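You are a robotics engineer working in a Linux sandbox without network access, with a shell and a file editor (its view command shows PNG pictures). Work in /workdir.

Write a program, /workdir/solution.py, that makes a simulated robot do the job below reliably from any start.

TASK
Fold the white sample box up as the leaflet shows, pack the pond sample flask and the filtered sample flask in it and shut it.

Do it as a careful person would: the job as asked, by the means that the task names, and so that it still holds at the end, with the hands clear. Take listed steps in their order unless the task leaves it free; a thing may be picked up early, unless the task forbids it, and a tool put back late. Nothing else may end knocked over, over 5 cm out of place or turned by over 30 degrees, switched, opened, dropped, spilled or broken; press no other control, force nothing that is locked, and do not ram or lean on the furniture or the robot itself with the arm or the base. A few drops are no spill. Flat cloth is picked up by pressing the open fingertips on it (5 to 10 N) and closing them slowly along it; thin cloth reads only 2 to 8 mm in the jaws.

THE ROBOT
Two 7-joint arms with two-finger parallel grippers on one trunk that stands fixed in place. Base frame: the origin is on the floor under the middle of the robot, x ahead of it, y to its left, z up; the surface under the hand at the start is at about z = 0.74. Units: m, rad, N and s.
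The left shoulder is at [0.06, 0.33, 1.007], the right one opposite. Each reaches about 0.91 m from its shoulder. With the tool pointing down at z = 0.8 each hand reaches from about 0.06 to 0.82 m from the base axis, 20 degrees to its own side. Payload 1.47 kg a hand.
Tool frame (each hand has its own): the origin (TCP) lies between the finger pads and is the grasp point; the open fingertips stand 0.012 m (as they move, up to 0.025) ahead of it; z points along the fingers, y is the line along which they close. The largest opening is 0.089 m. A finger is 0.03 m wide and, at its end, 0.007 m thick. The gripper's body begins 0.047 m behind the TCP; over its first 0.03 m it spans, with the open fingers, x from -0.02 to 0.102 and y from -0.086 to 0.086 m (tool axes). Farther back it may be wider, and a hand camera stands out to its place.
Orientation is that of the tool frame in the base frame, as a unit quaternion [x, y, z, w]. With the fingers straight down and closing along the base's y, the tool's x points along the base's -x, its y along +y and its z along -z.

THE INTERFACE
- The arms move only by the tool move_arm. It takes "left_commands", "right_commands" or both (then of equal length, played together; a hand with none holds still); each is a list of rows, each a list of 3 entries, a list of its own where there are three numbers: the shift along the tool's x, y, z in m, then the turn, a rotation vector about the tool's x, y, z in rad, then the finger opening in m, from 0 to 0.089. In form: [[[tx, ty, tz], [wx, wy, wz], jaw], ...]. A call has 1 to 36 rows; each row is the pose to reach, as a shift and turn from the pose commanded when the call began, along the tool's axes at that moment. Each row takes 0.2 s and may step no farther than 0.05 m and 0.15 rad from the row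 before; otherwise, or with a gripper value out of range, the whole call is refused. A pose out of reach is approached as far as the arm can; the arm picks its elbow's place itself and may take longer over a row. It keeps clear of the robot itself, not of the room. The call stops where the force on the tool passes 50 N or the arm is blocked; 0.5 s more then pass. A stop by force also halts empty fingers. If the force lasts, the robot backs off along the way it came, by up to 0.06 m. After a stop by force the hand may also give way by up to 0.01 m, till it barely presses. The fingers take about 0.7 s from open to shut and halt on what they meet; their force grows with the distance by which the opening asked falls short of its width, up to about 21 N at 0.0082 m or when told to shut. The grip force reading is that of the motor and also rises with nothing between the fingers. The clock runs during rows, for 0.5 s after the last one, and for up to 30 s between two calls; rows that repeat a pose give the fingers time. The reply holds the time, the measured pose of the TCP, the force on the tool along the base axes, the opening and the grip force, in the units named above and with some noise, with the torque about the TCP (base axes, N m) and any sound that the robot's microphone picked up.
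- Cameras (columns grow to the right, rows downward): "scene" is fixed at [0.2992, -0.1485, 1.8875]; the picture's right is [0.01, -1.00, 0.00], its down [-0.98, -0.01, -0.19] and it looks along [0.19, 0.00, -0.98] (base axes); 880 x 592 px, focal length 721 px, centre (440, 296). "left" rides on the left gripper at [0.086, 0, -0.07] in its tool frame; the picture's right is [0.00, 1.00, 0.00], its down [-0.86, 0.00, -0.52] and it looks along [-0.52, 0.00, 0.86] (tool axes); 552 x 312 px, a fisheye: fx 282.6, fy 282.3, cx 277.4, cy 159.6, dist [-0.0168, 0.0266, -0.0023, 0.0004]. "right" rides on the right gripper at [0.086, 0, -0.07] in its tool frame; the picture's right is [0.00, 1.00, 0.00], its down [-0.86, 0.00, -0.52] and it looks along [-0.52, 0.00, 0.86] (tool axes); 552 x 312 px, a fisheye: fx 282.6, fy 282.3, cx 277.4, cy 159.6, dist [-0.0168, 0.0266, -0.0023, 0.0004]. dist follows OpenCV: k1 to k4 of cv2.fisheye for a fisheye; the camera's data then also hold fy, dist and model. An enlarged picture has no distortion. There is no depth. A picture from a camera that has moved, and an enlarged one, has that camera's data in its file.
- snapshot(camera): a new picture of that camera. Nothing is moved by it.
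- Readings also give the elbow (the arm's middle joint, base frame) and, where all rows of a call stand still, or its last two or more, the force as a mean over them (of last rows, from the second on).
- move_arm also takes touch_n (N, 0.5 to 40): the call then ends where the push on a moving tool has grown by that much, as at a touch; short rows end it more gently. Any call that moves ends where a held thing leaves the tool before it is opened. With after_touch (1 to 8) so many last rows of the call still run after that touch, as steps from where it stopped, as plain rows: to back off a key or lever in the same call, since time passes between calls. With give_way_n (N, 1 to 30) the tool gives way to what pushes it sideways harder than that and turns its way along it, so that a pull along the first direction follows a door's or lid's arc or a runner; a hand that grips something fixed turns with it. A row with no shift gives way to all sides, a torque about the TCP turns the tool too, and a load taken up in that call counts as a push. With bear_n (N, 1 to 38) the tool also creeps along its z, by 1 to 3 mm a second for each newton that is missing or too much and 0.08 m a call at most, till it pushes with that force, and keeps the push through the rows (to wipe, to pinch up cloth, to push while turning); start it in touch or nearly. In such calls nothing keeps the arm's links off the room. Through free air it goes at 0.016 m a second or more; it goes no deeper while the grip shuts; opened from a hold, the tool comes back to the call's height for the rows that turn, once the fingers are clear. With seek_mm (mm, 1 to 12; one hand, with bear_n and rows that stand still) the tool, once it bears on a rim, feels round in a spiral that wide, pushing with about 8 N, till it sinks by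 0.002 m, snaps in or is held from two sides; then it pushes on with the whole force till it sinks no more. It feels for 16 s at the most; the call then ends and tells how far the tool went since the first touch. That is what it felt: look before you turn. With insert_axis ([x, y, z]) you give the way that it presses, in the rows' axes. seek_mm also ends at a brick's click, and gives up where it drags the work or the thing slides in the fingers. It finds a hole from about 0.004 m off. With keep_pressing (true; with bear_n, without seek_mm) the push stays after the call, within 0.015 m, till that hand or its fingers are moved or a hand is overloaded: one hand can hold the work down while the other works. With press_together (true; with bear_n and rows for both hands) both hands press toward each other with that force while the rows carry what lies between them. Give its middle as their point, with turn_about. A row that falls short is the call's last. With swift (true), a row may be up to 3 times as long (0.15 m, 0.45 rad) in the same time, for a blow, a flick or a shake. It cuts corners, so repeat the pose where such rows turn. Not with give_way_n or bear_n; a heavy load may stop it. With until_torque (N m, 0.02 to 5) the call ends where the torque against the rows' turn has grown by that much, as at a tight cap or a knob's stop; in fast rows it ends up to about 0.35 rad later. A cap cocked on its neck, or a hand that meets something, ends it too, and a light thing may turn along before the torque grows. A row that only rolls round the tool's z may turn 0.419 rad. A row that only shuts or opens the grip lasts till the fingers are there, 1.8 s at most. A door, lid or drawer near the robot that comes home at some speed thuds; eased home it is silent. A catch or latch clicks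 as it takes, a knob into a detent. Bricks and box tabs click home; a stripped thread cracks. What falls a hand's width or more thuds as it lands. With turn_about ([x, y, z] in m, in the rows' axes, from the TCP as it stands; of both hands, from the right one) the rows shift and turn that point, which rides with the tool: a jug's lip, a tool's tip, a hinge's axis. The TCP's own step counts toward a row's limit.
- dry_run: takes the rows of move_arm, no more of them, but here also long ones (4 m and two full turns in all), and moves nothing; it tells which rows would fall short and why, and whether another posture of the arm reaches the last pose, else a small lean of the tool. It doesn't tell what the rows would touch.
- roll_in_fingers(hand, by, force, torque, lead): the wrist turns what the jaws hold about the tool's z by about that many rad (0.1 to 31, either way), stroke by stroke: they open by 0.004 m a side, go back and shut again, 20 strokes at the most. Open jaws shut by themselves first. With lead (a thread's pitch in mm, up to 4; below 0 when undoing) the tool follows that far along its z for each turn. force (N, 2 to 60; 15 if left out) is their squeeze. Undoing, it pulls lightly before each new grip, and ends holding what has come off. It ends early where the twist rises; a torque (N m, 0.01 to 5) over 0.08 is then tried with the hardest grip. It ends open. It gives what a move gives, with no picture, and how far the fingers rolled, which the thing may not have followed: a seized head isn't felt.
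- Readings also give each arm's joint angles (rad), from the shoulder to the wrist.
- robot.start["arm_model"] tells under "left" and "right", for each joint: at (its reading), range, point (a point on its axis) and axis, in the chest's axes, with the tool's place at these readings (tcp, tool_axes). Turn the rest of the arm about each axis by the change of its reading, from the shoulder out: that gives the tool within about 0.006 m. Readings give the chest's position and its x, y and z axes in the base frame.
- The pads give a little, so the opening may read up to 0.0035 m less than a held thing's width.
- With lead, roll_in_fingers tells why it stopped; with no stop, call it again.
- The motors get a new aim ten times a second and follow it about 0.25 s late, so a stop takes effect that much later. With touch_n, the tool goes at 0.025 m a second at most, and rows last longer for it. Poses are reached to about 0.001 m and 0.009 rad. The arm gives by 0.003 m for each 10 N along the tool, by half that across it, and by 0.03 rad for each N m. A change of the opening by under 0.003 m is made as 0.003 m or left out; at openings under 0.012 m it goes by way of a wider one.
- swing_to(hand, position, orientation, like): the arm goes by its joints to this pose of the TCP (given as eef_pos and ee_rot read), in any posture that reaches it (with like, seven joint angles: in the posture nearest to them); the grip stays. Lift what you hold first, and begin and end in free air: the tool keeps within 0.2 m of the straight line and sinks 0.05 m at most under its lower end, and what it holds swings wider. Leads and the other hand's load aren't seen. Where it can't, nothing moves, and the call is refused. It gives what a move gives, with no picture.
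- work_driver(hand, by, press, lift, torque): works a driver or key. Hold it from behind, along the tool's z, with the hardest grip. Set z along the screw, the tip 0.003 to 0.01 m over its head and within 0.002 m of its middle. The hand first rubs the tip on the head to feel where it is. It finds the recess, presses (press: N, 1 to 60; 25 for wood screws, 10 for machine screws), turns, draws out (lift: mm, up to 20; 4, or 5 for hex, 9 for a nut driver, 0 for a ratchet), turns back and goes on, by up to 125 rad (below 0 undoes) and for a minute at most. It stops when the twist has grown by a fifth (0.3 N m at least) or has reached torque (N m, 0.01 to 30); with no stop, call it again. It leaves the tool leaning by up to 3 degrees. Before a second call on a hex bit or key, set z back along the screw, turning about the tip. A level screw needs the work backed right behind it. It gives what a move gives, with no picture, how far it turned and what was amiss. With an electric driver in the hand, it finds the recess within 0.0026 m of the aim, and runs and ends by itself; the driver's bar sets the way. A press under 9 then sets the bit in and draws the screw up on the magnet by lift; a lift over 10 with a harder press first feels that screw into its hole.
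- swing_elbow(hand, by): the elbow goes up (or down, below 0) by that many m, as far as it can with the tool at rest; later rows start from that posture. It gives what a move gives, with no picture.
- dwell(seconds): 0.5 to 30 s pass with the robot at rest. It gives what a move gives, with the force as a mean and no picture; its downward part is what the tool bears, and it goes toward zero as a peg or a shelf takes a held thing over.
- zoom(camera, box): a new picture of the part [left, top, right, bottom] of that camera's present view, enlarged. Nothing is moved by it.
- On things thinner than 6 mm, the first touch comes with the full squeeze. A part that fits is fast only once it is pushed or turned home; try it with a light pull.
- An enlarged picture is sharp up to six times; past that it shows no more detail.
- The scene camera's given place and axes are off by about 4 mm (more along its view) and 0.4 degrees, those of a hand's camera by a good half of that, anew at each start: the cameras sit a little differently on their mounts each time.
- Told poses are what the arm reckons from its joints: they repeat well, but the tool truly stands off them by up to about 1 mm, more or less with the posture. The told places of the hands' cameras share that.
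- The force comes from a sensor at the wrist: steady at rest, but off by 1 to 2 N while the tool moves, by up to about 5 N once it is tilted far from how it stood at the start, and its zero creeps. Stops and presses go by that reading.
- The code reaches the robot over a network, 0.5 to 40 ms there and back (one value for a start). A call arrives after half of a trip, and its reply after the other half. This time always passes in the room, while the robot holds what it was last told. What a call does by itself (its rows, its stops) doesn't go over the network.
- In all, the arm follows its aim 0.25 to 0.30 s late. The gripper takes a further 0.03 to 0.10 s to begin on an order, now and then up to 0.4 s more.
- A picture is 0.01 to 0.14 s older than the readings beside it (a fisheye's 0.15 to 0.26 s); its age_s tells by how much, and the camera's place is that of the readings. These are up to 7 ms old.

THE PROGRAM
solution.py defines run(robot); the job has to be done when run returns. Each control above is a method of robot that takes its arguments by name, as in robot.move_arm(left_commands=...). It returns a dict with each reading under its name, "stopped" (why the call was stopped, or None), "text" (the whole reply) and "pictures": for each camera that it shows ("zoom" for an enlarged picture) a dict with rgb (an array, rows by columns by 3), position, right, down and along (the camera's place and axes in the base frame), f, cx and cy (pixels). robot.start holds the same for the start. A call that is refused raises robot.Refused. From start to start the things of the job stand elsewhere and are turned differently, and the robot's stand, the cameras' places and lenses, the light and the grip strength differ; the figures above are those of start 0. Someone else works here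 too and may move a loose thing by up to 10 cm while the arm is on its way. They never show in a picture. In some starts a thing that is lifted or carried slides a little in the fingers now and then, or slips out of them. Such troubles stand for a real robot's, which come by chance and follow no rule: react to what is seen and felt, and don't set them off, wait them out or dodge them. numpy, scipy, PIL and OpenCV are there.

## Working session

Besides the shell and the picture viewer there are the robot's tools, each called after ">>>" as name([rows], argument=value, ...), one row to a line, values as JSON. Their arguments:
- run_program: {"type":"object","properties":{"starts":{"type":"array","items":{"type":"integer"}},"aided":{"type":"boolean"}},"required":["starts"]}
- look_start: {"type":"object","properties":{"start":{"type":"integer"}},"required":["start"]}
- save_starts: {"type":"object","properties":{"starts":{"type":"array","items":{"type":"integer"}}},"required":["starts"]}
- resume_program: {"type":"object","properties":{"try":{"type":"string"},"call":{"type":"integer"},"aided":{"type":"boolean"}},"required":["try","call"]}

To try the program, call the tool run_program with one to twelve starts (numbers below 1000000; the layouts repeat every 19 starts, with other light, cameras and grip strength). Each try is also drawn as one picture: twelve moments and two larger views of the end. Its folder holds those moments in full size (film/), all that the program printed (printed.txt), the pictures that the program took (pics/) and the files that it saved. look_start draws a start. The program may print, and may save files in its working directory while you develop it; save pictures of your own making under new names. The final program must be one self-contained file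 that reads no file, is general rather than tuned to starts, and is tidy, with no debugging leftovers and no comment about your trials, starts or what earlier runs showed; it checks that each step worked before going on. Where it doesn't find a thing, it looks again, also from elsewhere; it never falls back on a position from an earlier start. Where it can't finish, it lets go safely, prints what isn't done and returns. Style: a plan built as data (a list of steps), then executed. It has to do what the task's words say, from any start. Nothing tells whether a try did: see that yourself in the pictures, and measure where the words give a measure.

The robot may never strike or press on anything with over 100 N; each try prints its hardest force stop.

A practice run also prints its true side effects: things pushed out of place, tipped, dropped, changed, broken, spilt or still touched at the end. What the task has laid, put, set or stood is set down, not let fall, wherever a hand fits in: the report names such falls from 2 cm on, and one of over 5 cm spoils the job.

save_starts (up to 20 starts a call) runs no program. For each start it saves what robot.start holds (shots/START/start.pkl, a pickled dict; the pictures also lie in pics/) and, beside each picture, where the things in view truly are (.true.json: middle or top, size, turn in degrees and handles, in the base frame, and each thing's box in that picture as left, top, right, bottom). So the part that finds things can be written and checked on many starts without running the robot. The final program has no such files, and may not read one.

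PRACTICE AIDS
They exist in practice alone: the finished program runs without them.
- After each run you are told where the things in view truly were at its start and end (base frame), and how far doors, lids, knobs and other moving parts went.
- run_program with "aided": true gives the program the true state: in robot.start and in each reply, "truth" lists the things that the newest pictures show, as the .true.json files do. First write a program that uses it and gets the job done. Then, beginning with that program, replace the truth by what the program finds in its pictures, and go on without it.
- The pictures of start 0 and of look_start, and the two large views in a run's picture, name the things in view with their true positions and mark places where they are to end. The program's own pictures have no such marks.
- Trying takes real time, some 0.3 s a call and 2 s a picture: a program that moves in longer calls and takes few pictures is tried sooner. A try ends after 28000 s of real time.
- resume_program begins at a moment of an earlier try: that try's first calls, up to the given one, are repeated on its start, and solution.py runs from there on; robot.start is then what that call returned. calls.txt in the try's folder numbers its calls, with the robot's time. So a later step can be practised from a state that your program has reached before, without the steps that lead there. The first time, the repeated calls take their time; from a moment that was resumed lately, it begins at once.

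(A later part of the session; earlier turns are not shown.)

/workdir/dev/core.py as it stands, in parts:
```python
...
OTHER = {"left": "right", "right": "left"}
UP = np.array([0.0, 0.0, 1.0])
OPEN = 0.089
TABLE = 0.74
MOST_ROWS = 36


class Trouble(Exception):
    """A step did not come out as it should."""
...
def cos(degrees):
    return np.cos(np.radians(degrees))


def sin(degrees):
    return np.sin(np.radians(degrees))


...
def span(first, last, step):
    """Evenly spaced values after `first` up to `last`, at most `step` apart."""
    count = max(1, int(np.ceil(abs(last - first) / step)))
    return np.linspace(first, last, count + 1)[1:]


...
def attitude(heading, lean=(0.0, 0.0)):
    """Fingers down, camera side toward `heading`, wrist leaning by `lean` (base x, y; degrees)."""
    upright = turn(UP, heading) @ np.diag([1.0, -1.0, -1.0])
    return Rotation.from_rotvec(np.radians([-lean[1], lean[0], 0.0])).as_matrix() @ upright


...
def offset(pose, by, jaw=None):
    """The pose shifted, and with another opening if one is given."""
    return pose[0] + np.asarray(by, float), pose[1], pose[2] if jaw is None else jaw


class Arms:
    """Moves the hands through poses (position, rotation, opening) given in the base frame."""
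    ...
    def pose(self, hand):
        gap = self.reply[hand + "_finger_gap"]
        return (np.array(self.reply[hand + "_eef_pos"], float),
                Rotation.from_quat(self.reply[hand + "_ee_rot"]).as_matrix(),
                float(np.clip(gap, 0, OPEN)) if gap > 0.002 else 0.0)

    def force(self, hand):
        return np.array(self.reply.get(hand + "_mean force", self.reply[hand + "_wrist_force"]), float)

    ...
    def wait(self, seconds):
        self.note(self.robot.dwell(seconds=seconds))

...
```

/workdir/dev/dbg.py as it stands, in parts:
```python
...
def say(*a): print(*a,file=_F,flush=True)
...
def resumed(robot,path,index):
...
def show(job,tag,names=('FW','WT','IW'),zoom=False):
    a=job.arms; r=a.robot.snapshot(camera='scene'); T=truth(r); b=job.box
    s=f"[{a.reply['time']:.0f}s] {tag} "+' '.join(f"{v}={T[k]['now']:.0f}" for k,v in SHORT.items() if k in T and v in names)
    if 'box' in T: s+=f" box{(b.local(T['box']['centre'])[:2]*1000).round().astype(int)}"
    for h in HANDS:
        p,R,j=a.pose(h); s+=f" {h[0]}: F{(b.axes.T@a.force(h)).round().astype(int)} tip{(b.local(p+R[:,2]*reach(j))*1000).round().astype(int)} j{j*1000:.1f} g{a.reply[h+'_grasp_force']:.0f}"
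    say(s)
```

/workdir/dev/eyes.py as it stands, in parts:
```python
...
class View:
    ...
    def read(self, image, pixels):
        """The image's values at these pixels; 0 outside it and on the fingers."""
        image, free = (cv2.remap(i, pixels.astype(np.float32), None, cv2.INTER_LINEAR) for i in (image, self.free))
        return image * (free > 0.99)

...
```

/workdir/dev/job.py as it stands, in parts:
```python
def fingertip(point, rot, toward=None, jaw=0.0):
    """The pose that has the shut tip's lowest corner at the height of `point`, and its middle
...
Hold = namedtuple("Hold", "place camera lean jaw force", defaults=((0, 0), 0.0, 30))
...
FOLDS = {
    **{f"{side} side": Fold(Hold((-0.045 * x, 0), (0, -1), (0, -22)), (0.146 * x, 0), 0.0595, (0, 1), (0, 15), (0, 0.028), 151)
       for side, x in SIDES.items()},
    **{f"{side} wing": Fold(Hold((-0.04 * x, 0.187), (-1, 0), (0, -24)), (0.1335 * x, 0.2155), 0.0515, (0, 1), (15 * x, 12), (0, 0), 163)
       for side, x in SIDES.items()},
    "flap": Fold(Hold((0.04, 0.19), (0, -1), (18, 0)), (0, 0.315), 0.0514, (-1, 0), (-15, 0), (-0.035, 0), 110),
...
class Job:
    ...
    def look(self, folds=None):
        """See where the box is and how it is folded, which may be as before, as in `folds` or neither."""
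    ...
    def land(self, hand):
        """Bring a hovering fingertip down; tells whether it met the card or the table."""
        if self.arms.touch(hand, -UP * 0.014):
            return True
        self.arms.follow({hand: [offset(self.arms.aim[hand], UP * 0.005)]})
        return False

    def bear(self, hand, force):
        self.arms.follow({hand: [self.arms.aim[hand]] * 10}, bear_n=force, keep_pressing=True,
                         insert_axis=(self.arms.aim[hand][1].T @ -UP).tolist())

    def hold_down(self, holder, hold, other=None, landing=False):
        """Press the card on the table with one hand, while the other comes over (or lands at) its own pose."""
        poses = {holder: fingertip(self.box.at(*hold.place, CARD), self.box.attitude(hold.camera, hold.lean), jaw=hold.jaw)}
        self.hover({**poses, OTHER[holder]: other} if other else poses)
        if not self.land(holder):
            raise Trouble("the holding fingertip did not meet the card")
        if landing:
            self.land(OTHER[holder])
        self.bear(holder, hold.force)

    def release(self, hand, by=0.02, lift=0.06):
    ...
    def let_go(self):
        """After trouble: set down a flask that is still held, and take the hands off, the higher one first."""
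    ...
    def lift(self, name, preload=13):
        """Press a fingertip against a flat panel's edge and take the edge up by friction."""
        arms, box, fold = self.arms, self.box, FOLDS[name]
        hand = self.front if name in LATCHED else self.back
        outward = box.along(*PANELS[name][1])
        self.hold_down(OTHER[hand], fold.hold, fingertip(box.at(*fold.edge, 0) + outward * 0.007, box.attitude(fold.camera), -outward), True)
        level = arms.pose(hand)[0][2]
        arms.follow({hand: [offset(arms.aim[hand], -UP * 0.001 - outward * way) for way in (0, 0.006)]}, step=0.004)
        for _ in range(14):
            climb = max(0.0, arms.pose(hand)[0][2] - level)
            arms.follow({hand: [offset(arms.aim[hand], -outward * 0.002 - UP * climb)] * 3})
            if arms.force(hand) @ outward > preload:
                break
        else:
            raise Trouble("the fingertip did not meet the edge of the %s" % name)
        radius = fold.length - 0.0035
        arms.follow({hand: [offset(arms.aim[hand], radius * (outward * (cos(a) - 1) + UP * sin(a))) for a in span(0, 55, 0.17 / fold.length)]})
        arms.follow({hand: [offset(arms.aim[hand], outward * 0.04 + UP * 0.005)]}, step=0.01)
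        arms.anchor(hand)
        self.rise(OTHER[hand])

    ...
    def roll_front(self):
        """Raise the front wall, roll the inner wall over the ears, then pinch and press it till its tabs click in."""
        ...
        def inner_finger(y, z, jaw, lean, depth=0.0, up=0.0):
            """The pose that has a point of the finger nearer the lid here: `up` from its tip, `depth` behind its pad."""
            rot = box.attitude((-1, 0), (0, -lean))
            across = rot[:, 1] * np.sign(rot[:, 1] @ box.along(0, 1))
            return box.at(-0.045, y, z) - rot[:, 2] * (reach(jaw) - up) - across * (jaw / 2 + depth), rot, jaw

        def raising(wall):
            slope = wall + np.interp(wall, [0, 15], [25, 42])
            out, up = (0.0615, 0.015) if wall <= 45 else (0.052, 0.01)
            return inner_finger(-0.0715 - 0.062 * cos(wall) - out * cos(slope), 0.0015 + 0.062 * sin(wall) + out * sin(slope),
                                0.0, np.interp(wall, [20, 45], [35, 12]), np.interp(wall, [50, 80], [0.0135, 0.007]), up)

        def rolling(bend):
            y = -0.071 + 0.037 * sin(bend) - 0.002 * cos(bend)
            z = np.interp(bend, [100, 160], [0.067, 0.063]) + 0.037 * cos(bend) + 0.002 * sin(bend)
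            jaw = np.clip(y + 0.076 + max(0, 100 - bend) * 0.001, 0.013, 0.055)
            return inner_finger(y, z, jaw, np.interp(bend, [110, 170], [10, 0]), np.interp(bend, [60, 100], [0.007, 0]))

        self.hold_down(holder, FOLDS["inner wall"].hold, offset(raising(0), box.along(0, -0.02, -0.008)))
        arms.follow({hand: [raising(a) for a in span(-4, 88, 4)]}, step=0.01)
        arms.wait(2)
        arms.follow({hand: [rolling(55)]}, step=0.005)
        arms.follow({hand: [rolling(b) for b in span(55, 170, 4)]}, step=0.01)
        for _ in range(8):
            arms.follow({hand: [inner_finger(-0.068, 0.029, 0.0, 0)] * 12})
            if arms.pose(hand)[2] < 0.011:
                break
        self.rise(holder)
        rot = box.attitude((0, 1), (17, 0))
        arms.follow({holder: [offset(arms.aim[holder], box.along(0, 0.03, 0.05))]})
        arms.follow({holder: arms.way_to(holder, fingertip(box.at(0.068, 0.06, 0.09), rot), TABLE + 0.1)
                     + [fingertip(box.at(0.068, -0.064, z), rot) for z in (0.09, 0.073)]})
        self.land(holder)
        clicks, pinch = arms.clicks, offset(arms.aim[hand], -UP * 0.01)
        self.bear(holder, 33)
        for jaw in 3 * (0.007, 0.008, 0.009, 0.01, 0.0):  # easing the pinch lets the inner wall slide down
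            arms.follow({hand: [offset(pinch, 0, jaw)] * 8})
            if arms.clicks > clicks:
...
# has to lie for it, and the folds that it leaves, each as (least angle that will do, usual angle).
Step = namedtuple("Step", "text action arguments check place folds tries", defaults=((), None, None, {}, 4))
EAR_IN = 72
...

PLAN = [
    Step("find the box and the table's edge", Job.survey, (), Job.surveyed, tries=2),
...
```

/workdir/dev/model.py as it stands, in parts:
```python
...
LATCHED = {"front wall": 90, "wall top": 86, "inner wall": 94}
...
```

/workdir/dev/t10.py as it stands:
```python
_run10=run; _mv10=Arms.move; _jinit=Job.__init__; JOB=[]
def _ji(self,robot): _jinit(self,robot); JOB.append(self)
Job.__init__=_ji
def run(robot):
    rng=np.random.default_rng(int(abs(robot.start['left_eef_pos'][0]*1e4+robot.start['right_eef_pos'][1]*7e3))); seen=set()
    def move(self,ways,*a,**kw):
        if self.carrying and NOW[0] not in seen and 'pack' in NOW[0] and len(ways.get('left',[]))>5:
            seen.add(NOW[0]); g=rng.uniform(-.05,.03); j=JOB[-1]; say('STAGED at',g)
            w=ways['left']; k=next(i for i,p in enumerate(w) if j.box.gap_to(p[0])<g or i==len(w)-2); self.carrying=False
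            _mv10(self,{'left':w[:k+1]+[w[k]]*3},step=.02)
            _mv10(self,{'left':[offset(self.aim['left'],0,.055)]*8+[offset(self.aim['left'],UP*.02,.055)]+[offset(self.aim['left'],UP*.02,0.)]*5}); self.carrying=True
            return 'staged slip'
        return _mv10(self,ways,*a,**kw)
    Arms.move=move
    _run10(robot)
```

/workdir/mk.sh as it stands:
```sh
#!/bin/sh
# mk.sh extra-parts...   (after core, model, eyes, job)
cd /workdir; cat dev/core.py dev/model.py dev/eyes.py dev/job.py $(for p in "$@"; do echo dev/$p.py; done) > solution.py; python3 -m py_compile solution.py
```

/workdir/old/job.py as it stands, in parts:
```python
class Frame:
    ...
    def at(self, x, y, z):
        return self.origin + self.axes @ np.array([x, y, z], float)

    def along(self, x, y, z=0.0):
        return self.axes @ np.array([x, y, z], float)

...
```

```bash
cd /workdir && paste - - < runs/070_start18/trace.txt | sed 's/j0.0 g2[0-9]//g; s/  */ /g' | cut -c1-200 | head -30
```

```text
[130s] l6 LS=0 box[0 0] l: F[0 0 0] tip[ 45 -1 148] r: F[1 0 1] tip[-161 0 147] 	 tilt [-0.1 -0.4 -0.3] aim-pose [ 1.3 -0.3 -1.4] tipz 147.1
[133s] l1 LS=0 box[0 0] l: F[0 1 0] tip[45 1 17] r: F[0 0 0] tip[-159 0 8] 	 tilt [-0.1 0.1 0.2] aim-pose [-1.2 0.4 0.4] tipz 7.6
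[139s] l10 LS=0 box[-2 2] l: F[ 7 -8 25] tip[43 3 8] r: F[0 0 1] tip[-159 -1 1] 	 tilt [-0.1 0.1 0.2] aim-pose [-0.5 0.2 -0.5] tipz 0.8
[140s] r2 LS=0 box[-2 2] l: F[ 8 -9 31] tip[43 3 8] r: F[-3 -1 1] tip[-154 -1 1] 	 tilt [ 0. -0.2 0.1] aim-pose [ 0.4 0. -1.2] tipz 0.5
[141s] r3 LS=0 box[-2 2] l: F[ 8 -9 31] tip[43 3 8] r: F[-5 -1 0] tip[-154 -1 1] 	 tilt [ 0. -0.3 0.1] aim-pose [ 2.2 -0.1 -1.7] tipz 1.0
[142s] r3 LS=1 box[-2 2] l: F[ 8 -9 31] tip[43 3 8] r: F[-8 -1 0] tip[-153 0 2] 	 tilt [ 0. -0.6 0.2] aim-pose [ 3.6 -0.3 -2.6] tipz 1.7
[143s] r3 LS=2 box[-2 2] l: F[ 8 -9 31] tip[43 3 8] r: F[-10 -2 0] tip[-153 0 3] 	 tilt [ 0.1 -0.9 0.1] aim-pose [ 5.1 -0.3 -4.3] tipz 2.5
[144s] r3 LS=1 box[-2 2] l: F[ 8 -9 31] tip[43 4 8] r: F[-12 -2 1] tip[-152 0 2] 	 tilt [ 0. -1.1 0.1] aim-pose [ 6.6 -0.9 -5. ] tipz 1.5
[146s] r3 LS=1 box[-1 2] l: F[ 8 -9 31] tip[43 4 8] r: F[-15 -2 1] tip[-152 1 2] 	 tilt [ 0.1 -1.5 -0.1] aim-pose [ 7.9 -1.4 -5.9] tipz 1.8
[150s] r20 LS=0 box[-1 3] l: F[ 8 -8 30] tip[43 4 8] r: F[0 0 0] tip[-119 0 42] 	 tilt [-0.1 0.1 0.1] aim-pose [-0.5 -0.2 -0.4] tipz 42.1
[152s] r1 LS=0 box[-1 3] l: F[ 7 -8 30] tip[43 4 8] r: F[0 0 1] tip[-159 0 48] 	 tilt [-0.1 0.1 0.2] aim-pose [-0.4 -0.3 -0.9] tipz 47.6
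[153s] l1 LS=0 box[-1 2] l: F[0 0 0] tip[45 1 18] r: F[1 0 0] tip[-159 0 47] 	 tilt [-0.1 0.1 0.2] aim-pose [-0. -0.3 0.6] tipz 47.0
[160s] #0 @0.502,-0.164,180 	[163s] l6 LS=0 box[0 0] l: F[0 0 0] tip[ 46 -1 148] r: F[0 0 0] tip[-158 -1 146] 
 tilt [-0.1 -0.2 0.2] aim-pose [-2.4 1.5 0. ] tipz 145.7	[165s] l1 LS=0 box[0 0] l: F[0 0 0] tip[45 0 16] r: F[ 0 -1 1] tip[-161 0 8] 
 tilt [-0.2 -0.3 0.1] aim-pose [0.7 0.5 0.1] tipz 7.9	[171s] l10 LS=0 box[-2 3] l: F[ 7 -8 25] tip[42 3 8] r: F[0 0 0] tip[-161 0 1] 
 tilt [-0.2 -0.3 0.1] aim-pose [-0.4 0.2 -0.4] tipz 0.9	[173s] r2 LS=0 box[-2 3] l: F[ 8 -9 30] tip[42 3 8] r: F[0 1 3] tip[-155 0 0] 
 tilt [-0.1 -0.4 0.1] aim-pose [-0.1 -0.1 -0.8] tipz 0.3	[174s] r3 LS=0 box[-2 3] l: F[ 8 -9 30] tip[42 3 8] r: F[-3 0 2] tip[-154 0 0] 
 tilt [ 0. -0.6 0.1] aim-pose [ 0.8 0. -0.9] tipz 0.4	[175s] r3 LS=0 box[-2 3] l: F[ 8 -9 30] tip[42 3 8] r: F[-6 -1 1] tip[-154 0 1] 
 tilt [ 0. -1. 0.1] aim-pose [ 2.4 -0.1 -1. ] tipz 0.5	[176s] r3 LS=1 box[-2 3] l: F[ 8 -9 30] tip[42 3 8] r: F[-8 -1 1] tip[-154 0 1] 
 tilt [ 0. -1.1 0.1] aim-pose [ 4.3 -0.2 -1.9] tipz 1.4	[177s] r3 LS=1 box[-2 3] l: F[ 8 -9 30] tip[42 4 8] r: F[-11 -1 1] tip[-153 0 1] 
 tilt [ 0. -1.3 0. ] aim-pose [ 5.9 -0.4 -2.4] tipz 1.4	[178s] r3 LS=2 box[-2 3] l: F[ 8 -9 30] tip[42 4 8] r: F[-13 -1 1] tip[-153 0 2] 
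 tilt [ 0. -1.6 0. ] aim-pose [ 7.2 -0.4 -3.4] tipz 2.0	[180s] r3 LS=2 box[-2 3] l: F[ 8 -9 30] tip[43 4 9] r: F[-15 -1 1] tip[-152 1 2] 
 tilt [ 0.2 -1.8 -0.1] aim-pose [ 8.5 -1.1 -4.6] tipz 2.2	[184s] r20 LS=58 box[-2 4] l: F[ 8 -8 29] tip[43 4 9] r: F[-8 1 7] tip[-126 1 50] 
 tilt [-0.1 -1.4 -0.1] aim-pose [ 5.9 -1.5 -6.1] tipz 49.5	[186s] r1 LS=25 box[-2 4] l: F[ 8 -8 29] tip[43 4 9] r: F[0 0 0] tip[-159 0 47] 
 tilt [-0.1 -0.2 0.1] aim-pose [-0.5 -0.3 1.4] tipz 47.0	[187s] l1 LS=25 box[-1 3] l: F[0 0 0] tip[45 1 18] r: F[0 0 1] tip[-159 0 47] 
 tilt [-0.1 -0.2 0.1] aim-pose [ 0.2 -0. 0. ] tipz 47.0	[194s] #2 @0.503,-0.167,180 LS=24
```

```bash
cd /workdir && python3 - <<'E'
p='dev/job.py'; s=open(p).read()
def rep(a,b):
    global s
    assert s.count(a)==1,(s.count(a),a)
    s=s.replace(a,b)
rep('''    def bear(self, hand, force):
        self.arms.follow({hand: [self.arms.aim[hand]] * 10}, bear_n=force, keep_pressing=True,
                         insert_axis=(self.arms.aim[hand][1].T @ -UP).tolist())
''','''    def bear(self, hand, force):
        """Keep a landed fingertip pressed down. The arm's give brings most of the force first, lest it overshoot."""
        arms = self.arms
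        arms.follow({hand: [offset(arms.aim[hand], -UP * 0.7 * force * GIVE)]}, step=0.002)
        arms.follow({hand: [arms.aim[hand]] * 10}, bear_n=force, keep_pressing=True, insert_axis=(arms.aim[hand][1].T @ -UP).tolist())
''')
rep('''        """Press the card on the table with one hand, while the other comes over (or lands at) its own pose."""''',
'''        """Press the card on the table with one hand, while the other comes over its own pose.
        With `landing` that one comes down as well; the result tells whether it met the table."""''')
rep('''        if landing:
            self.land(OTHER[holder])
        self.bear(holder, hold.force)
''','''        landed = landing and self.land(OTHER[holder])
        self.bear(holder, hold.force)
        return landed
''')
rep('''        self.hold_down(OTHER[hand], fold.hold, fingertip(box.at(*fold.edge, 0) + outward * 0.007, box.attitude(fold.camera), -outward), True)
        level = arms.pose(hand)[0][2]
        arms.follow({hand: [offset(arms.aim[hand], -UP * 0.001 - outward * way) for way in (0, 0.006)]}, step=0.004)
        for _ in range(14):
            climb = max(0.0, arms.pose(hand)[0][2] - level)
            arms.follow({hand: [offset(arms.aim[hand], -outward * 0.002 - UP * climb)] * 3})
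''','''        beside = fingertip(box.at(*fold.edge, 0) + outward * 0.007, box.attitude(fold.camera), -outward)
        landed = self.hold_down(OTHER[hand], fold.hold, beside, landing=True)
        level = arms.pose(hand)[0][2]
        arms.follow({hand: [offset(arms.aim[hand], -UP * 0.001 - outward * way) for way in (0, 0.003)]}, step=0.004)
        for _ in range(16):  # the push bends the arm upward: keep the fingertip on the table, or level beyond its edge
            sink = (7 - arms.force(hand)[2]) * GIVE if landed else max(0.0, arms.pose(hand)[0][2] - level)
            arms.follow({hand: [offset(arms.aim[hand], -outward * 0.002 - UP * sink)] * 3})
''')
rep('''        self.hold_down(holder, FOLDS["inner wall"].hold, offset(raising(0), box.along(0, -0.02, -0.008)))
        arms.follow({hand: [raising(a) for a in span(-4, 88, 4)]}, step=0.01)
        arms.wait(2)
        arms.follow({hand: [rolling(55)]}, step=0.005)
        arms.follow({hand: [rolling(b) for b in span(55, 170, 4)]}, step=0.01)
''','''        def straddling(y, z, jaw=OPEN):
            """The pose that has the tip of the finger farther from the lid here."""
            return inner_finger(y + jaw * cos(10), z + jaw * sin(10), jaw, 10)

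        if box.folds["inner wall"] < 50:
            self.hold_down(holder, FOLDS["inner wall"].hold, offset(raising(0), box.along(0, -0.02, -0.008)))
            arms.follow({hand: [raising(a) for a in span(-4, 88, 4)]}, step=0.01)
            arms.wait(2)
            arms.follow({hand: [rolling(55)]}, step=0.005)
            arms.follow({hand: [rolling(b) for b in span(55, 170, 4)]}, step=0.01)
        else:  # it is curled over the ears already
            self.hold_down(holder, Hold((0, 0.15), (-1, 0), (0, 10)), straddling(-0.13, 0.027))
            arms.follow({hand: [straddling(-0.078, 0.035)] + [straddling(-0.075, 0.055, jaw) for jaw in span(0.094, 0.042, 0.005)]}, step=0.005)
            arms.follow({hand: [rolling(b) for b in span(100, 170, 4)]}, step=0.01)
''')
rep('''PLAN = [''','''PLAN = [''')
s=s.replace('defaults=((), None, None, {}, 4)','defaults=((), None, None, {}, 6)')
s=s.replace('for jaw in span(0.094, 0.042, 0.005)','for jaw in np.linspace(OPEN, 0.042, 10)')
open(p,'w').write(s)
p='dev/core.py'; s=open(p).read()
rep('''MOST_ROWS = 36
''','''MOST_ROWS = 36
GIVE = 0.0003  # how far the arm yields to each newton along the tool
''')
open(p,'w').write(s)
E
awk '$2>566 && $2<571' runs/069_start18/calls.txt; cat > dev/t13.py <<'E'
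_follow=Arms.follow
def run(robot):
    j=resumed(robot,'069_start18',40); a=j.arms
    def follow(self,ways,**kw):
        _follow(self,ways,**kw); show(j,f"{list(ways)[0][0]}{len(list(ways.values())[0])}")
    Arms.follow=follow
    try: j.roll_front()
    except Trouble as e: say(e); j.let_go()
    Arms.follow=_follow; j.look(LATCHED)
E
./mk.sh dbg t13; grep -l "held thing left" runs/*/printed.txt runs/*/trace.txt 2>/dev/null | tr '\n' ' '; grep -h "cut short.*held thing" runs/*/printed.txt | cut -c1-140 | sort | uniq -c
```

```text
298 566.8 s move_arm
299 567.7 s move_arm
300 568.7 s dwell
301 568.7 s snapshot
302 568.7 s snapshot
runs/020_start1/printed.txt runs/041_start14/printed.txt runs/045_start11/printed.txt       1 <run_path>.Trouble: a move was cut short (stopped in row 5 (left hand): the held thing left the tool; the commanded pose is now the measured
      1 TROUBLE a move was cut short (stopped in row 10 (left hand): the held thing left the tool; the commanded pose is now the measured one)
      1 TROUBLE a move was cut short (stopped in row 6 (left hand): the held thing left the tool; the commanded pose is now the measured one)
```

>>> resume_program(try="069_start18", call=302, aided=true)

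```text
start 18: the program ran to its end; ended at 675 s after 78 calls; force stops 2, the hardest at 52 N; side effects: none; picture: runs/071_start18/film.png
truly, at the start (base frame, m): white sample box middle [0.616, -0.218, 0.741], turned -177.0 degrees; pond sample flask middle [0.501, 0.155, 0.749], turned -98.0 degrees; white sample box inside top [0.616, -0.22, 0.743], turned -177.0 degrees; filtered sample flask middle [0.7, 0.105, 0.749], turned 33.0 degrees; white sample box right side middle [0.5, -0.225, 0.741], turned to -0.0 degrees (shut 90.0, open 0.0); white sample box right front ear middle [0.495, -0.127, 0.741], turned to -0.0 degrees (shut 90.0, open 0.0); white sample box right back ear middle [0.506, -0.322, 0.741], turned to 0.0 degrees (shut 90.0, open 0.0); white sample box front wall middle [0.611, -0.117, 0.741], turned to -0.0 degrees (shut 90.0, open 0.0); white sample box back wall middle [0.622, -0.32, 0.741], turned to -0.0 degrees (shut 90.0, open 0.0); white sample box wall top middle [0.609, -0.084, 0.741], turned to -0.0 degrees (shut 90.0, open 0.0); white sample box inner wall middle [0.607, -0.052, 0.741], turned to -0.0 degrees (shut 90.0, open 0.0); white sample box right lid wing middle [0.524, -0.425, 0.741], turned to 0.0 degrees (shut 90.0, open 0.0); white sample box lid middle [0.627, -0.415, 0.741], turned to 0.0 degrees (shut 90.0, open 0.0); white sample box left side middle [0.732, -0.212, 0.741], turned to -0.0 degrees (shut 90.0, open 0.0); white sample box left front ear middle [0.727, -0.114, 0.741], turned to -0.0 degrees (shut 90.0, open 0.0); white sample box left back ear middle [0.738, -0.309, 0.741], turned to 0.0 degrees (shut 90.0, open 0.0)
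truly, at the end (base frame, m): white sample box middle [0.509, -0.2, 0.742], turned -171.0 degrees; pond sample flask middle [0.501, 0.155, 0.749], turned -98.0 degrees; white sample box inside top [0.509, -0.202, 0.743], turned -171.0 degrees; filtered sample flask middle [0.7, 0.105, 0.749], turned 33.0 degrees; white sample box inner wall middle [0.496, -0.119, 0.805], turned to 74.2 degrees (shut 90.0, open 0.0); white sample box wall top middle [0.492, -0.093, 0.791], turned to 33.0 degrees (shut 90.0, open 0.0); white sample box left front ear middle [0.557, -0.122, 0.774], turned to 86.3 degrees (shut 90.0, open 0.0); white sample box front wall middle [0.495, -0.111, 0.765], turned to 50.9 degrees (shut 90.0, open 0.0); white sample box left side middle [0.597, -0.186, 0.771], turned to 84.3 degrees (shut 90.0, open 0.0); white sample box right front ear middle [0.438, -0.14, 0.774], turned to 85.8 degrees (shut 90.0, open 0.0); white sample box lid middle [0.539, -0.395, 0.741], turned to 0.1 degrees (shut 90.0, open 0.0); white sample box lid flap middle [0.554, -0.485, 0.742], turned to 0.8 degrees (shut 90.0, open 0.0); white sample box left back ear middle [0.579, -0.26, 0.774], turned to 85.8 degrees (shut 90.0, open 0.0); white sample box right lid wing middle [0.437, -0.415, 0.742], turned to 1.2 degrees (shut 90.0, open 0.0); white sample box right side middle [0.42, -0.214, 0.771], turned to 83.8 degrees (shut 90.0, open 0.0); white sample box left lid wing middle [0.643, -0.382, 0.742], turned to 0.7 degrees (shut 90.0, open 0.0)
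truly, parts that move: white sample box right side turns from 90 (shut) to 0 (open) degrees: -0 at the start, -0.1 to 140.2 on the way, 83.8 at the end; white sample box right front ear turns from 90 (shut) to 0 (open) degrees: -0 at the start, -11.1 to 146 on the way, 85.8 at the end; white sample box right back ear turns from 90 (shut) to 0 (open) degrees: 0 at the start, -11.1 to 146.9 on the way, 85.9 at the end; white sample box front wall turns from 90 (shut) to 0 (open) degrees: -0 at the start, -2.4 to 90.6 on the way, 50.9 at the end; white sample box back wall turns from 90 (shut) to 0 (open) degrees: -0 at the start, -8.4 to 2.2 on the way, 1.5 at the end; white sample box wall top turns from 90 (shut) to 0 (open) degrees: -0 at the start, -0.5 to 61 on the way, 33 at the end; white sample box inner wall turns from 90 (shut) to 0 (open) degrees: -0 at the start, -0 to 124.3 on the way, 74.2 at the end; white sample box right lid wing turns from 90 (shut) to 0 (open) degrees: 0 at the start, 0 to 1.2 on the way, 1.2 at the end
```

```bash
cd /workdir && cat runs/071_start18/trace.txt | sed 's/  */ /g' | cut -c1-200 | head -40
```

```text
[573s] r16 FW=51 WT=34 IW=73 box[-1 0] l: F[0 0 0] tip[-45 -87 158] j88.8 g0 r: F[1 0 1] tip[ 0 150 147] j0.0 g20
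[575s] r1 FW=51 WT=34 IW=73 box[-1 0] l: F[0 0 0] tip[-45 -85 43] j88.8 g0 r: F[ 1 -1 1] tip[ 0 150 11] j0.0 g21
[578s] r1 FW=51 WT=34 IW=73 box[-1 0] l: F[0 0 0] tip[-45 -86 43] j88.8 g0 r: F[ 6 -1 14] tip[ -1 150 3] j0.0 g20
[581s] r10 FW=51 WT=34 IW=73 box[-1 0] l: F[0 0 0] tip[-45 -86 43] j88.8 g0 r: F[13 -1 29] tip[ -1 150 3] j0.0 g22
[586s] l11 FW=82 WT=14 IW=98 box[ 1 -2] l: F[-2 11 -3] tip[-42 -49 59] j59.9 g27 r: F[10 -4 29] tip[ -3 148 3] j0.0 g22
[590s] l18 FW=85 WT=6 IW=115 box[ 1 -4] l: F[-1 16 2] tip[-41 -56 38] j56.0 g26 r: F[ 8 -5 30] tip[ -4 147 3] j0.0 g22
[593s] l12 FW=85 WT=8 IW=115 box[ 1 -4] l: F[ 0 14 0] tip[-41 -57 37] j56.0 g26 r: F[ 8 -5 30] tip[ -4 147 3] j0.0 g22
[596s] l12 FW=84 WT=8 IW=115 box[ 1 -4] l: F[ 0 14 1] tip[-41 -58 37] j56.0 g26 r: F[ 8 -5 30] tip[ -4 147 3] j0.0 g22
[599s] l12 FW=84 WT=8 IW=116 box[ 1 -4] l: F[ 1 13 1] tip[-42 -58 37] j56.0 g26 r: F[ 8 -5 30] tip[ -4 146 3] j0.0 g22
[602s] l12 FW=84 WT=8 IW=116 box[ 1 -4] l: F[ 1 12 1] tip[-42 -58 37] j56.0 g26 r: F[ 8 -5 30] tip[ -5 146 3] j0.0 g22
[605s] l12 FW=83 WT=8 IW=116 box[ 1 -4] l: F[ 1 12 1] tip[-42 -59 37] j55.7 g26 r: F[ 8 -5 30] tip[ -5 146 3] j0.0 g22
[608s] l12 FW=83 WT=9 IW=116 box[ 0 -4] l: F[ 1 11 1] tip[-42 -59 37] j55.7 g26 r: F[ 7 -5 29] tip[ -5 146 3] j0.0 g22
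[611s] l12 FW=83 WT=9 IW=116 box[ 0 -4] l: F[ 1 11 1] tip[-42 -59 37] j55.7 g26 r: F[ 7 -5 29] tip[ -5 146 3] j0.0 g22
[614s] l12 FW=82 WT=9 IW=116 box[ 0 -4] l: F[ 1 10 2] tip[-42 -60 37] j55.7 g26 r: F[ 7 -5 29] tip[ -5 146 3] j0.0 g22
[615s] r1 FW=82 WT=9 IW=117 box[ -2 -12] l: F[0 1 4] tip[-46 -66 36] j55.2 g24 r: F[1 0 0] tip[ -1 151 19] j0.0 g20
[616s] r1 FW=82 WT=9 IW=117 box[ -2 -12] l: F[0 0 4] tip[-46 -66 36] j55.2 g24 r: F[1 0 0] tip[ 0 180 69] j0.0 g21
[621s] r19 FW=83 WT=9 IW=117 box[ -1 -13] l: F[1 0 4] tip[-45 -66 36] j54.9 g24 r: F[1 0 1] tip[ 67 -65 76] j0.0 g21
[625s] r1 FW=83 WT=9 IW=118 box[ -2 -14] l: F[-2 -2 0] tip[-46 -67 36] j54.3 g23 r: F[ 9 5 23] tip[ 66 -66 61] j0.0 g22
[627s] r10 FW=84 WT=9 IW=120 box[ -2 -14] l: F[-2 -4 0] tip[-47 -69 35] j54.0 g26 r: F[12 6 32] tip[ 64 -68 61] j0.0 g22
[630s] l8 FW=90 WT=58 IW=122 box[ 4 -6] l: F[ 0 -4 2] tip[-46 -67 23] j13.2 g20 r: F[ 4 5 14] tip[ 67 -64 38] j0.0 g21
[632s] l8 FW=90 WT=59 IW=120 box[ 4 -6] l: F[ 0 -4 0] tip[-46 -68 22] j13.2 g16 r: F[0 4 4] tip[ 67 -64 37] j0.0 g21
[634s] l8 FW=90 WT=60 IW=120 box[ 4 -6] l: F[ 0 -4 1] tip[-46 -68 23] j13.2 g14 r: F[0 4 4] tip[ 67 -64 37] j0.0 g21
[636s] l8 FW=90 WT=60 IW=120 box[ 5 -5] l: F[ 0 -4 0] tip[-45 -67 23] j13.7 g10 r: F[0 4 4] tip[ 67 -64 37] j0.0 g21
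[638s] l8 FW=90 WT=60 IW=120 box[ 4 -6] l: F[ 1 -5 1] tip[-46 -68 22] j12.3 g28 r: F[0 4 3] tip[ 67 -63 37] j0.0 g21
[641s] l8 FW=90 WT=60 IW=120 box[ 3 -7] l: F[ 1 -5 0] tip[-45 -70 21] j11.5 g16 r: F[-1 4 3] tip[ 67 -63 37] j0.0 g20
[643s] l8 FW=90 WT=60 IW=120 box[ 3 -7] l: F[ 1 -4 0] tip[-45 -70 21] j11.5 g12 r: F[0 4 3] tip[ 67 -63 37] j0.0 g21
[645s] l8 FW=90 WT=60 IW=119 box[ 4 -7] l: F[ 1 -4 0] tip[-45 -70 21] j12.0 g9 r: F[0 4 2] tip[ 67 -63 36] j0.0 g21
[648s] l8 FW=90 WT=60 IW=119 box[ 4 -7] l: F[ 1 -3 0] tip[-45 -69 22] j12.3 g7 r: F[0 3 2] tip[ 67 -64 37] j0.0 g21
[650s] l8 FW=90 WT=60 IW=119 box[ 2 -7] l: F[ 1 -5 0] tip[-45 -70 21] j11.2 g28 r: F[-1 4 2] tip[ 67 -62 36] j0.0 g20
[652s] l8 FW=90 WT=60 IW=119 box[ 3 -7] l: F[ 1 -4 0] tip[-45 -71 20] j10.9 g11 r: F[-1 4 2] tip[ 67 -63 36] j0.0 g21
[655s] l8 FW=90 WT=60 IW=119 box[ 3 -7] l: F[ 1 -3 0] tip[-45 -71 21] j11.2 g9 r: F[0 3 2] tip[ 67 -63 36] j0.0 g20
[657s] l8 FW=90 WT=60 IW=119 box[ 4 -7] l: F[ 1 -3 0] tip[-45 -70 21] j11.2 g7 r: F[0 3 1] tip[ 67 -63 36] j0.0 g21
[659s] l8 FW=90 WT=60 IW=119 box[ 4 -8] l: F[ 2 -1 0] tip[-45 -71 21] j11.5 g4 r: F[-1 1 1] tip[ 67 -65 36] j0.0 g21
[662s] l8 FW=90 WT=60 IW=119 box[ 1 -8] l: F[ 2 -4 0] tip[-45 -73 21] j9.5 g27 r: F[-1 3 1] tip[ 67 -62 36] j0.0 g21
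the inner wall's tabs did not click into their slots
[676s] #0 @0.508,-0.201,189 FW=50 WT=28
```

```bash
cd /workdir && python3 - <<'E'
p='dev/job.py'; s=open(p).read()
def rep(a,b):
    global s
    assert s.count(a)==1,(s.count(a),a)
    s=s.replace(a,b)
rep('return inner_finger(y + jaw * cos(10), z + jaw * sin(10), jaw, 10)','return inner_finger(y + jaw * cos(22), z + jaw * sin(22), jaw, 22)')
rep('''            if arms.pose(hand)[2] < 0.011:
                break
''','''            if arms.pose(hand)[2] < 0.011:
                break
        if arms.pose(hand)[2] > 0.02:
            raise Trouble("the inner wall did not fold down against the front wall")
''')
open(p,'w').write(s)
E
./mk.sh dbg t13
```

```text
(no output)
```

>>> resume_program(try="069_start18", call=302, aided=true)

```text
start 18: the program ran to its end; ended at 623 s after 39 calls; force stops 0; side effects: none; picture: runs/072_start18/film.png
truly, at the start (base frame, m): white sample box middle [0.616, -0.218, 0.741], turned -177.0 degrees; pond sample flask middle [0.501, 0.155, 0.749], turned -98.0 degrees; white sample box inside top [0.616, -0.22, 0.743], turned -177.0 degrees; filtered sample flask middle [0.7, 0.105, 0.749], turned 33.0 degrees; white sample box right side middle [0.5, -0.225, 0.741], turned to -0.0 degrees (shut 90.0, open 0.0); white sample box right front ear middle [0.495, -0.127, 0.741], turned to -0.0 degrees (shut 90.0, open 0.0); white sample box right back ear middle [0.506, -0.322, 0.741], turned to 0.0 degrees (shut 90.0, open 0.0); white sample box front wall middle [0.611, -0.117, 0.741], turned to -0.0 degrees (shut 90.0, open 0.0); white sample box back wall middle [0.622, -0.32, 0.741], turned to -0.0 degrees (shut 90.0, open 0.0);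 white sample box wall top middle [0.609, -0.084, 0.741], turned to -0.0 degrees (shut 90.0, open 0.0); white sample box inner wall middle [0.607, -0.052, 0.741], turned to -0.0 degrees (shut 90.0, open 0.0); white sample box right lid wing middle [0.524, -0.425, 0.741], turned to 0.0 degrees (shut 90.0, open 0.0); white sample box lid middle [0.627, -0.415, 0.741], turned to 0.0 degrees (shut 90.0, open 0.0); white sample box left side middle [0.732, -0.212, 0.741], turned to -0.0 degrees (shut 90.0, open 0.0); white sample box left front ear middle [0.727, -0.114, 0.741], turned to -0.0 degrees (shut 90.0, open 0.0); white sample box left back ear middle [0.738, -0.309, 0.741], turned to 0.0 degrees (shut 90.0, open 0.0)
truly, at the end (base frame, m): white sample box middle [0.527, -0.185, 0.741], turned -177.0 degrees; pond sample flask middle [0.501, 0.155, 0.749], turned -98.0 degrees; white sample box inside top [0.527, -0.187, 0.743], turned -177.0 degrees; filtered sample flask middle [0.7, 0.105, 0.749], turned 33.0 degrees; white sample box wall top middle [0.523, -0.117, 0.801], turned to 85.7 degrees (shut 90.0, open 0.0); white sample box inner wall middle [0.524, -0.121, 0.772], turned to 93.6 degrees (shut 90.0, open 0.0); white sample box front wall middle [0.523, -0.113, 0.771], turned to 89.5 degrees (shut 90.0, open 0.0); white sample box left front ear middle [0.581, -0.114, 0.771], turned to 89.6 degrees (shut 90.0, open 0.0); white sample box right front ear middle [0.466, -0.12, 0.771], turned to 89.6 degrees (shut 90.0, open 0.0); white sample box left side middle [0.613, -0.181, 0.771], turned to 89.1 degrees (shut 90.0, open 0.0); white sample box lid flap middle [0.54, -0.473, 0.742], turned to 0.5 degrees (shut 90.0, open 0.0); white sample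 box right side middle [0.44, -0.189, 0.771], turned to 89.1 degrees (shut 90.0, open 0.0); white sample box lid middle [0.536, -0.382, 0.741], turned to -0.0 degrees (shut 90.0, open 0.0); white sample box left back ear middle [0.587, -0.252, 0.771], turned to 86.4 degrees (shut 90.0, open 0.0); white sample box right back ear middle [0.472, -0.258, 0.771], turned to 86.3 degrees (shut 90.0, open 0.0); white sample box right lid wing middle [0.432, -0.39, 0.742], turned to 0.3 degrees (shut 90.0, open 0.0)
truly, parts that move: white sample box right side turns from 90 (shut) to 0 (open) degrees: -0 at the start, -0 to 89.1 on the way, 89.1 at the end; white sample box right front ear turns from 90 (shut) to 0 (open) degrees: -0 at the start, -0 to 90 on the way, 89.6 at the end; white sample box right back ear turns from 90 (shut) to 0 (open) degrees: 0 at the start, 0 to 86.3 on the way, 86.3 at the end; white sample box front wall turns from 90 (shut) to 0 (open) degrees: -0 at the start, -0 to 90.5 on the way, 89.5 at the end; white sample box back wall turns from 90 (shut) to 0 (open) degrees: -0 at the start, -1.3 to 3.3 on the way, 0 at the end; white sample box wall top turns from 90 (shut) to 0 (open) degrees: -0 at the start, -0 to 87 on the way, 85.7 at the end; white sample box inner wall turns from 90 (shut) to 0 (open) degrees: -0 at the start, -0 to 121.1 on the way, 93.6 at the end; white sample box right lid wing turns from 90 (shut) to 0 (open) degrees: 0 at the start, 0 to 0.3 on the way, 0.3 at the end
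```

```bash
cd /workdir && cat runs/072_start18/trace.txt | sed 's/  */ /g' | cut -c1-200 | head -40
```

```text
[574s] r16 FW=51 WT=34 IW=73 box[-1 0] l: F[0 0 0] tip[-45 -89 159] j88.8 g0 r: F[1 0 0] tip[ 0 150 147] j0.0 g21
[575s] r1 FW=51 WT=34 IW=73 box[-1 0] l: F[0 0 0] tip[-45 -88 51] j88.8 g0 r: F[ 0 -1 1] tip[ 0 150 11] j0.0 g20
[578s] r1 FW=51 WT=34 IW=73 box[-1 0] l: F[0 0 0] tip[-45 -88 52] j88.8 g0 r: F[ 6 -1 14] tip[ 0 150 3] j0.0 g21
[581s] r10 FW=51 WT=34 IW=73 box[-1 0] l: F[0 0 0] tip[-45 -89 52] j88.8 g0 r: F[13 -1 29] tip[ 0 150 3] j0.0 g22
[587s] l11 FW=82 WT=29 IW=79 box[-1 0] l: F[ 1 -1 0] tip[-45 -55 63] j41.2 g0 r: F[12 -1 30] tip[ 0 150 3] j0.0 g22
[592s] l18 FW=89 WT=43 IW=113 box[-1 0] l: F[ 0 4 10] tip[-46 -63 37] j19.9 g24 r: F[11 -2 30] tip[ -1 150 3] j0.0 g22
[595s] l12 FW=90 WT=58 IW=121 box[-1 0] l: F[ 2 -2 7] tip[-46 -68 32] j9.2 g26 r: F[11 -2 29] tip[ -1 150 3] j0.0 g22
[596s] r1 FW=90 WT=59 IW=120 box[-2 1] l: F[ 1 -2 5] tip[-46 -66 32] j9.2 g27 r: F[1 0 0] tip[ 0 150 20] j0.0 g21
[597s] r1 FW=90 WT=59 IW=120 box[-2 1] l: F[ 1 -2 6] tip[-46 -66 32] j9.2 g27 r: F[1 0 1] tip[ 0 180 71] j0.0 g20
[602s] r19 FW=90 WT=59 IW=120 box[-3 1] l: F[ 0 -1 5] tip[-46 -66 32] j9.2 g27 r: F[0 0 0] tip[ 68 -64 76] j0.0 g20
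[605s] r1 FW=90 WT=60 IW=119 box[-3 1] l: F[-3 -1 0] tip[-47 -67 32] j9.2 g27 r: F[12 5 28] tip[ 67 -66 65] j0.0 g22
[608s] r10 FW=90 WT=61 IW=118 box[-4 1] l: F[-3 -1 0] tip[-48 -67 32] j9.2 g27 r: F[13 5 32] tip[ 66 -67 65] j0.0 g22
 heard click, click
[610s] l8 FW=90 WT=87 IW=94 box[-4 1] l: F[ 1 -6 9] tip[-48 -67 29] j9.5 g8 r: F[11 6 33] tip[ 66 -65 62] j0.0 g20
[611s] r1 FW=90 WT=87 IW=93 box[-4 2] l: F[ 0 -3 8] tip[-48 -66 29] j9.5 g8 r: F[1 0 1] tip[ 68 -63 84] j0.0 g20
[613s] r1 FW=90 WT=87 IW=93 box[-4 2] l: F[ 1 -3 8] tip[-48 -66 29] j9.5 g8 r: F[1 0 1] tip[ 68 137 133] j0.0 g21
[623s] #0 @0.526,-0.185,183 RS=89 LS=88 FW=90 WT=86 IW=94
```

```bash
cd /workdir
./mk.sh dbg
```

```text
(no output)
```

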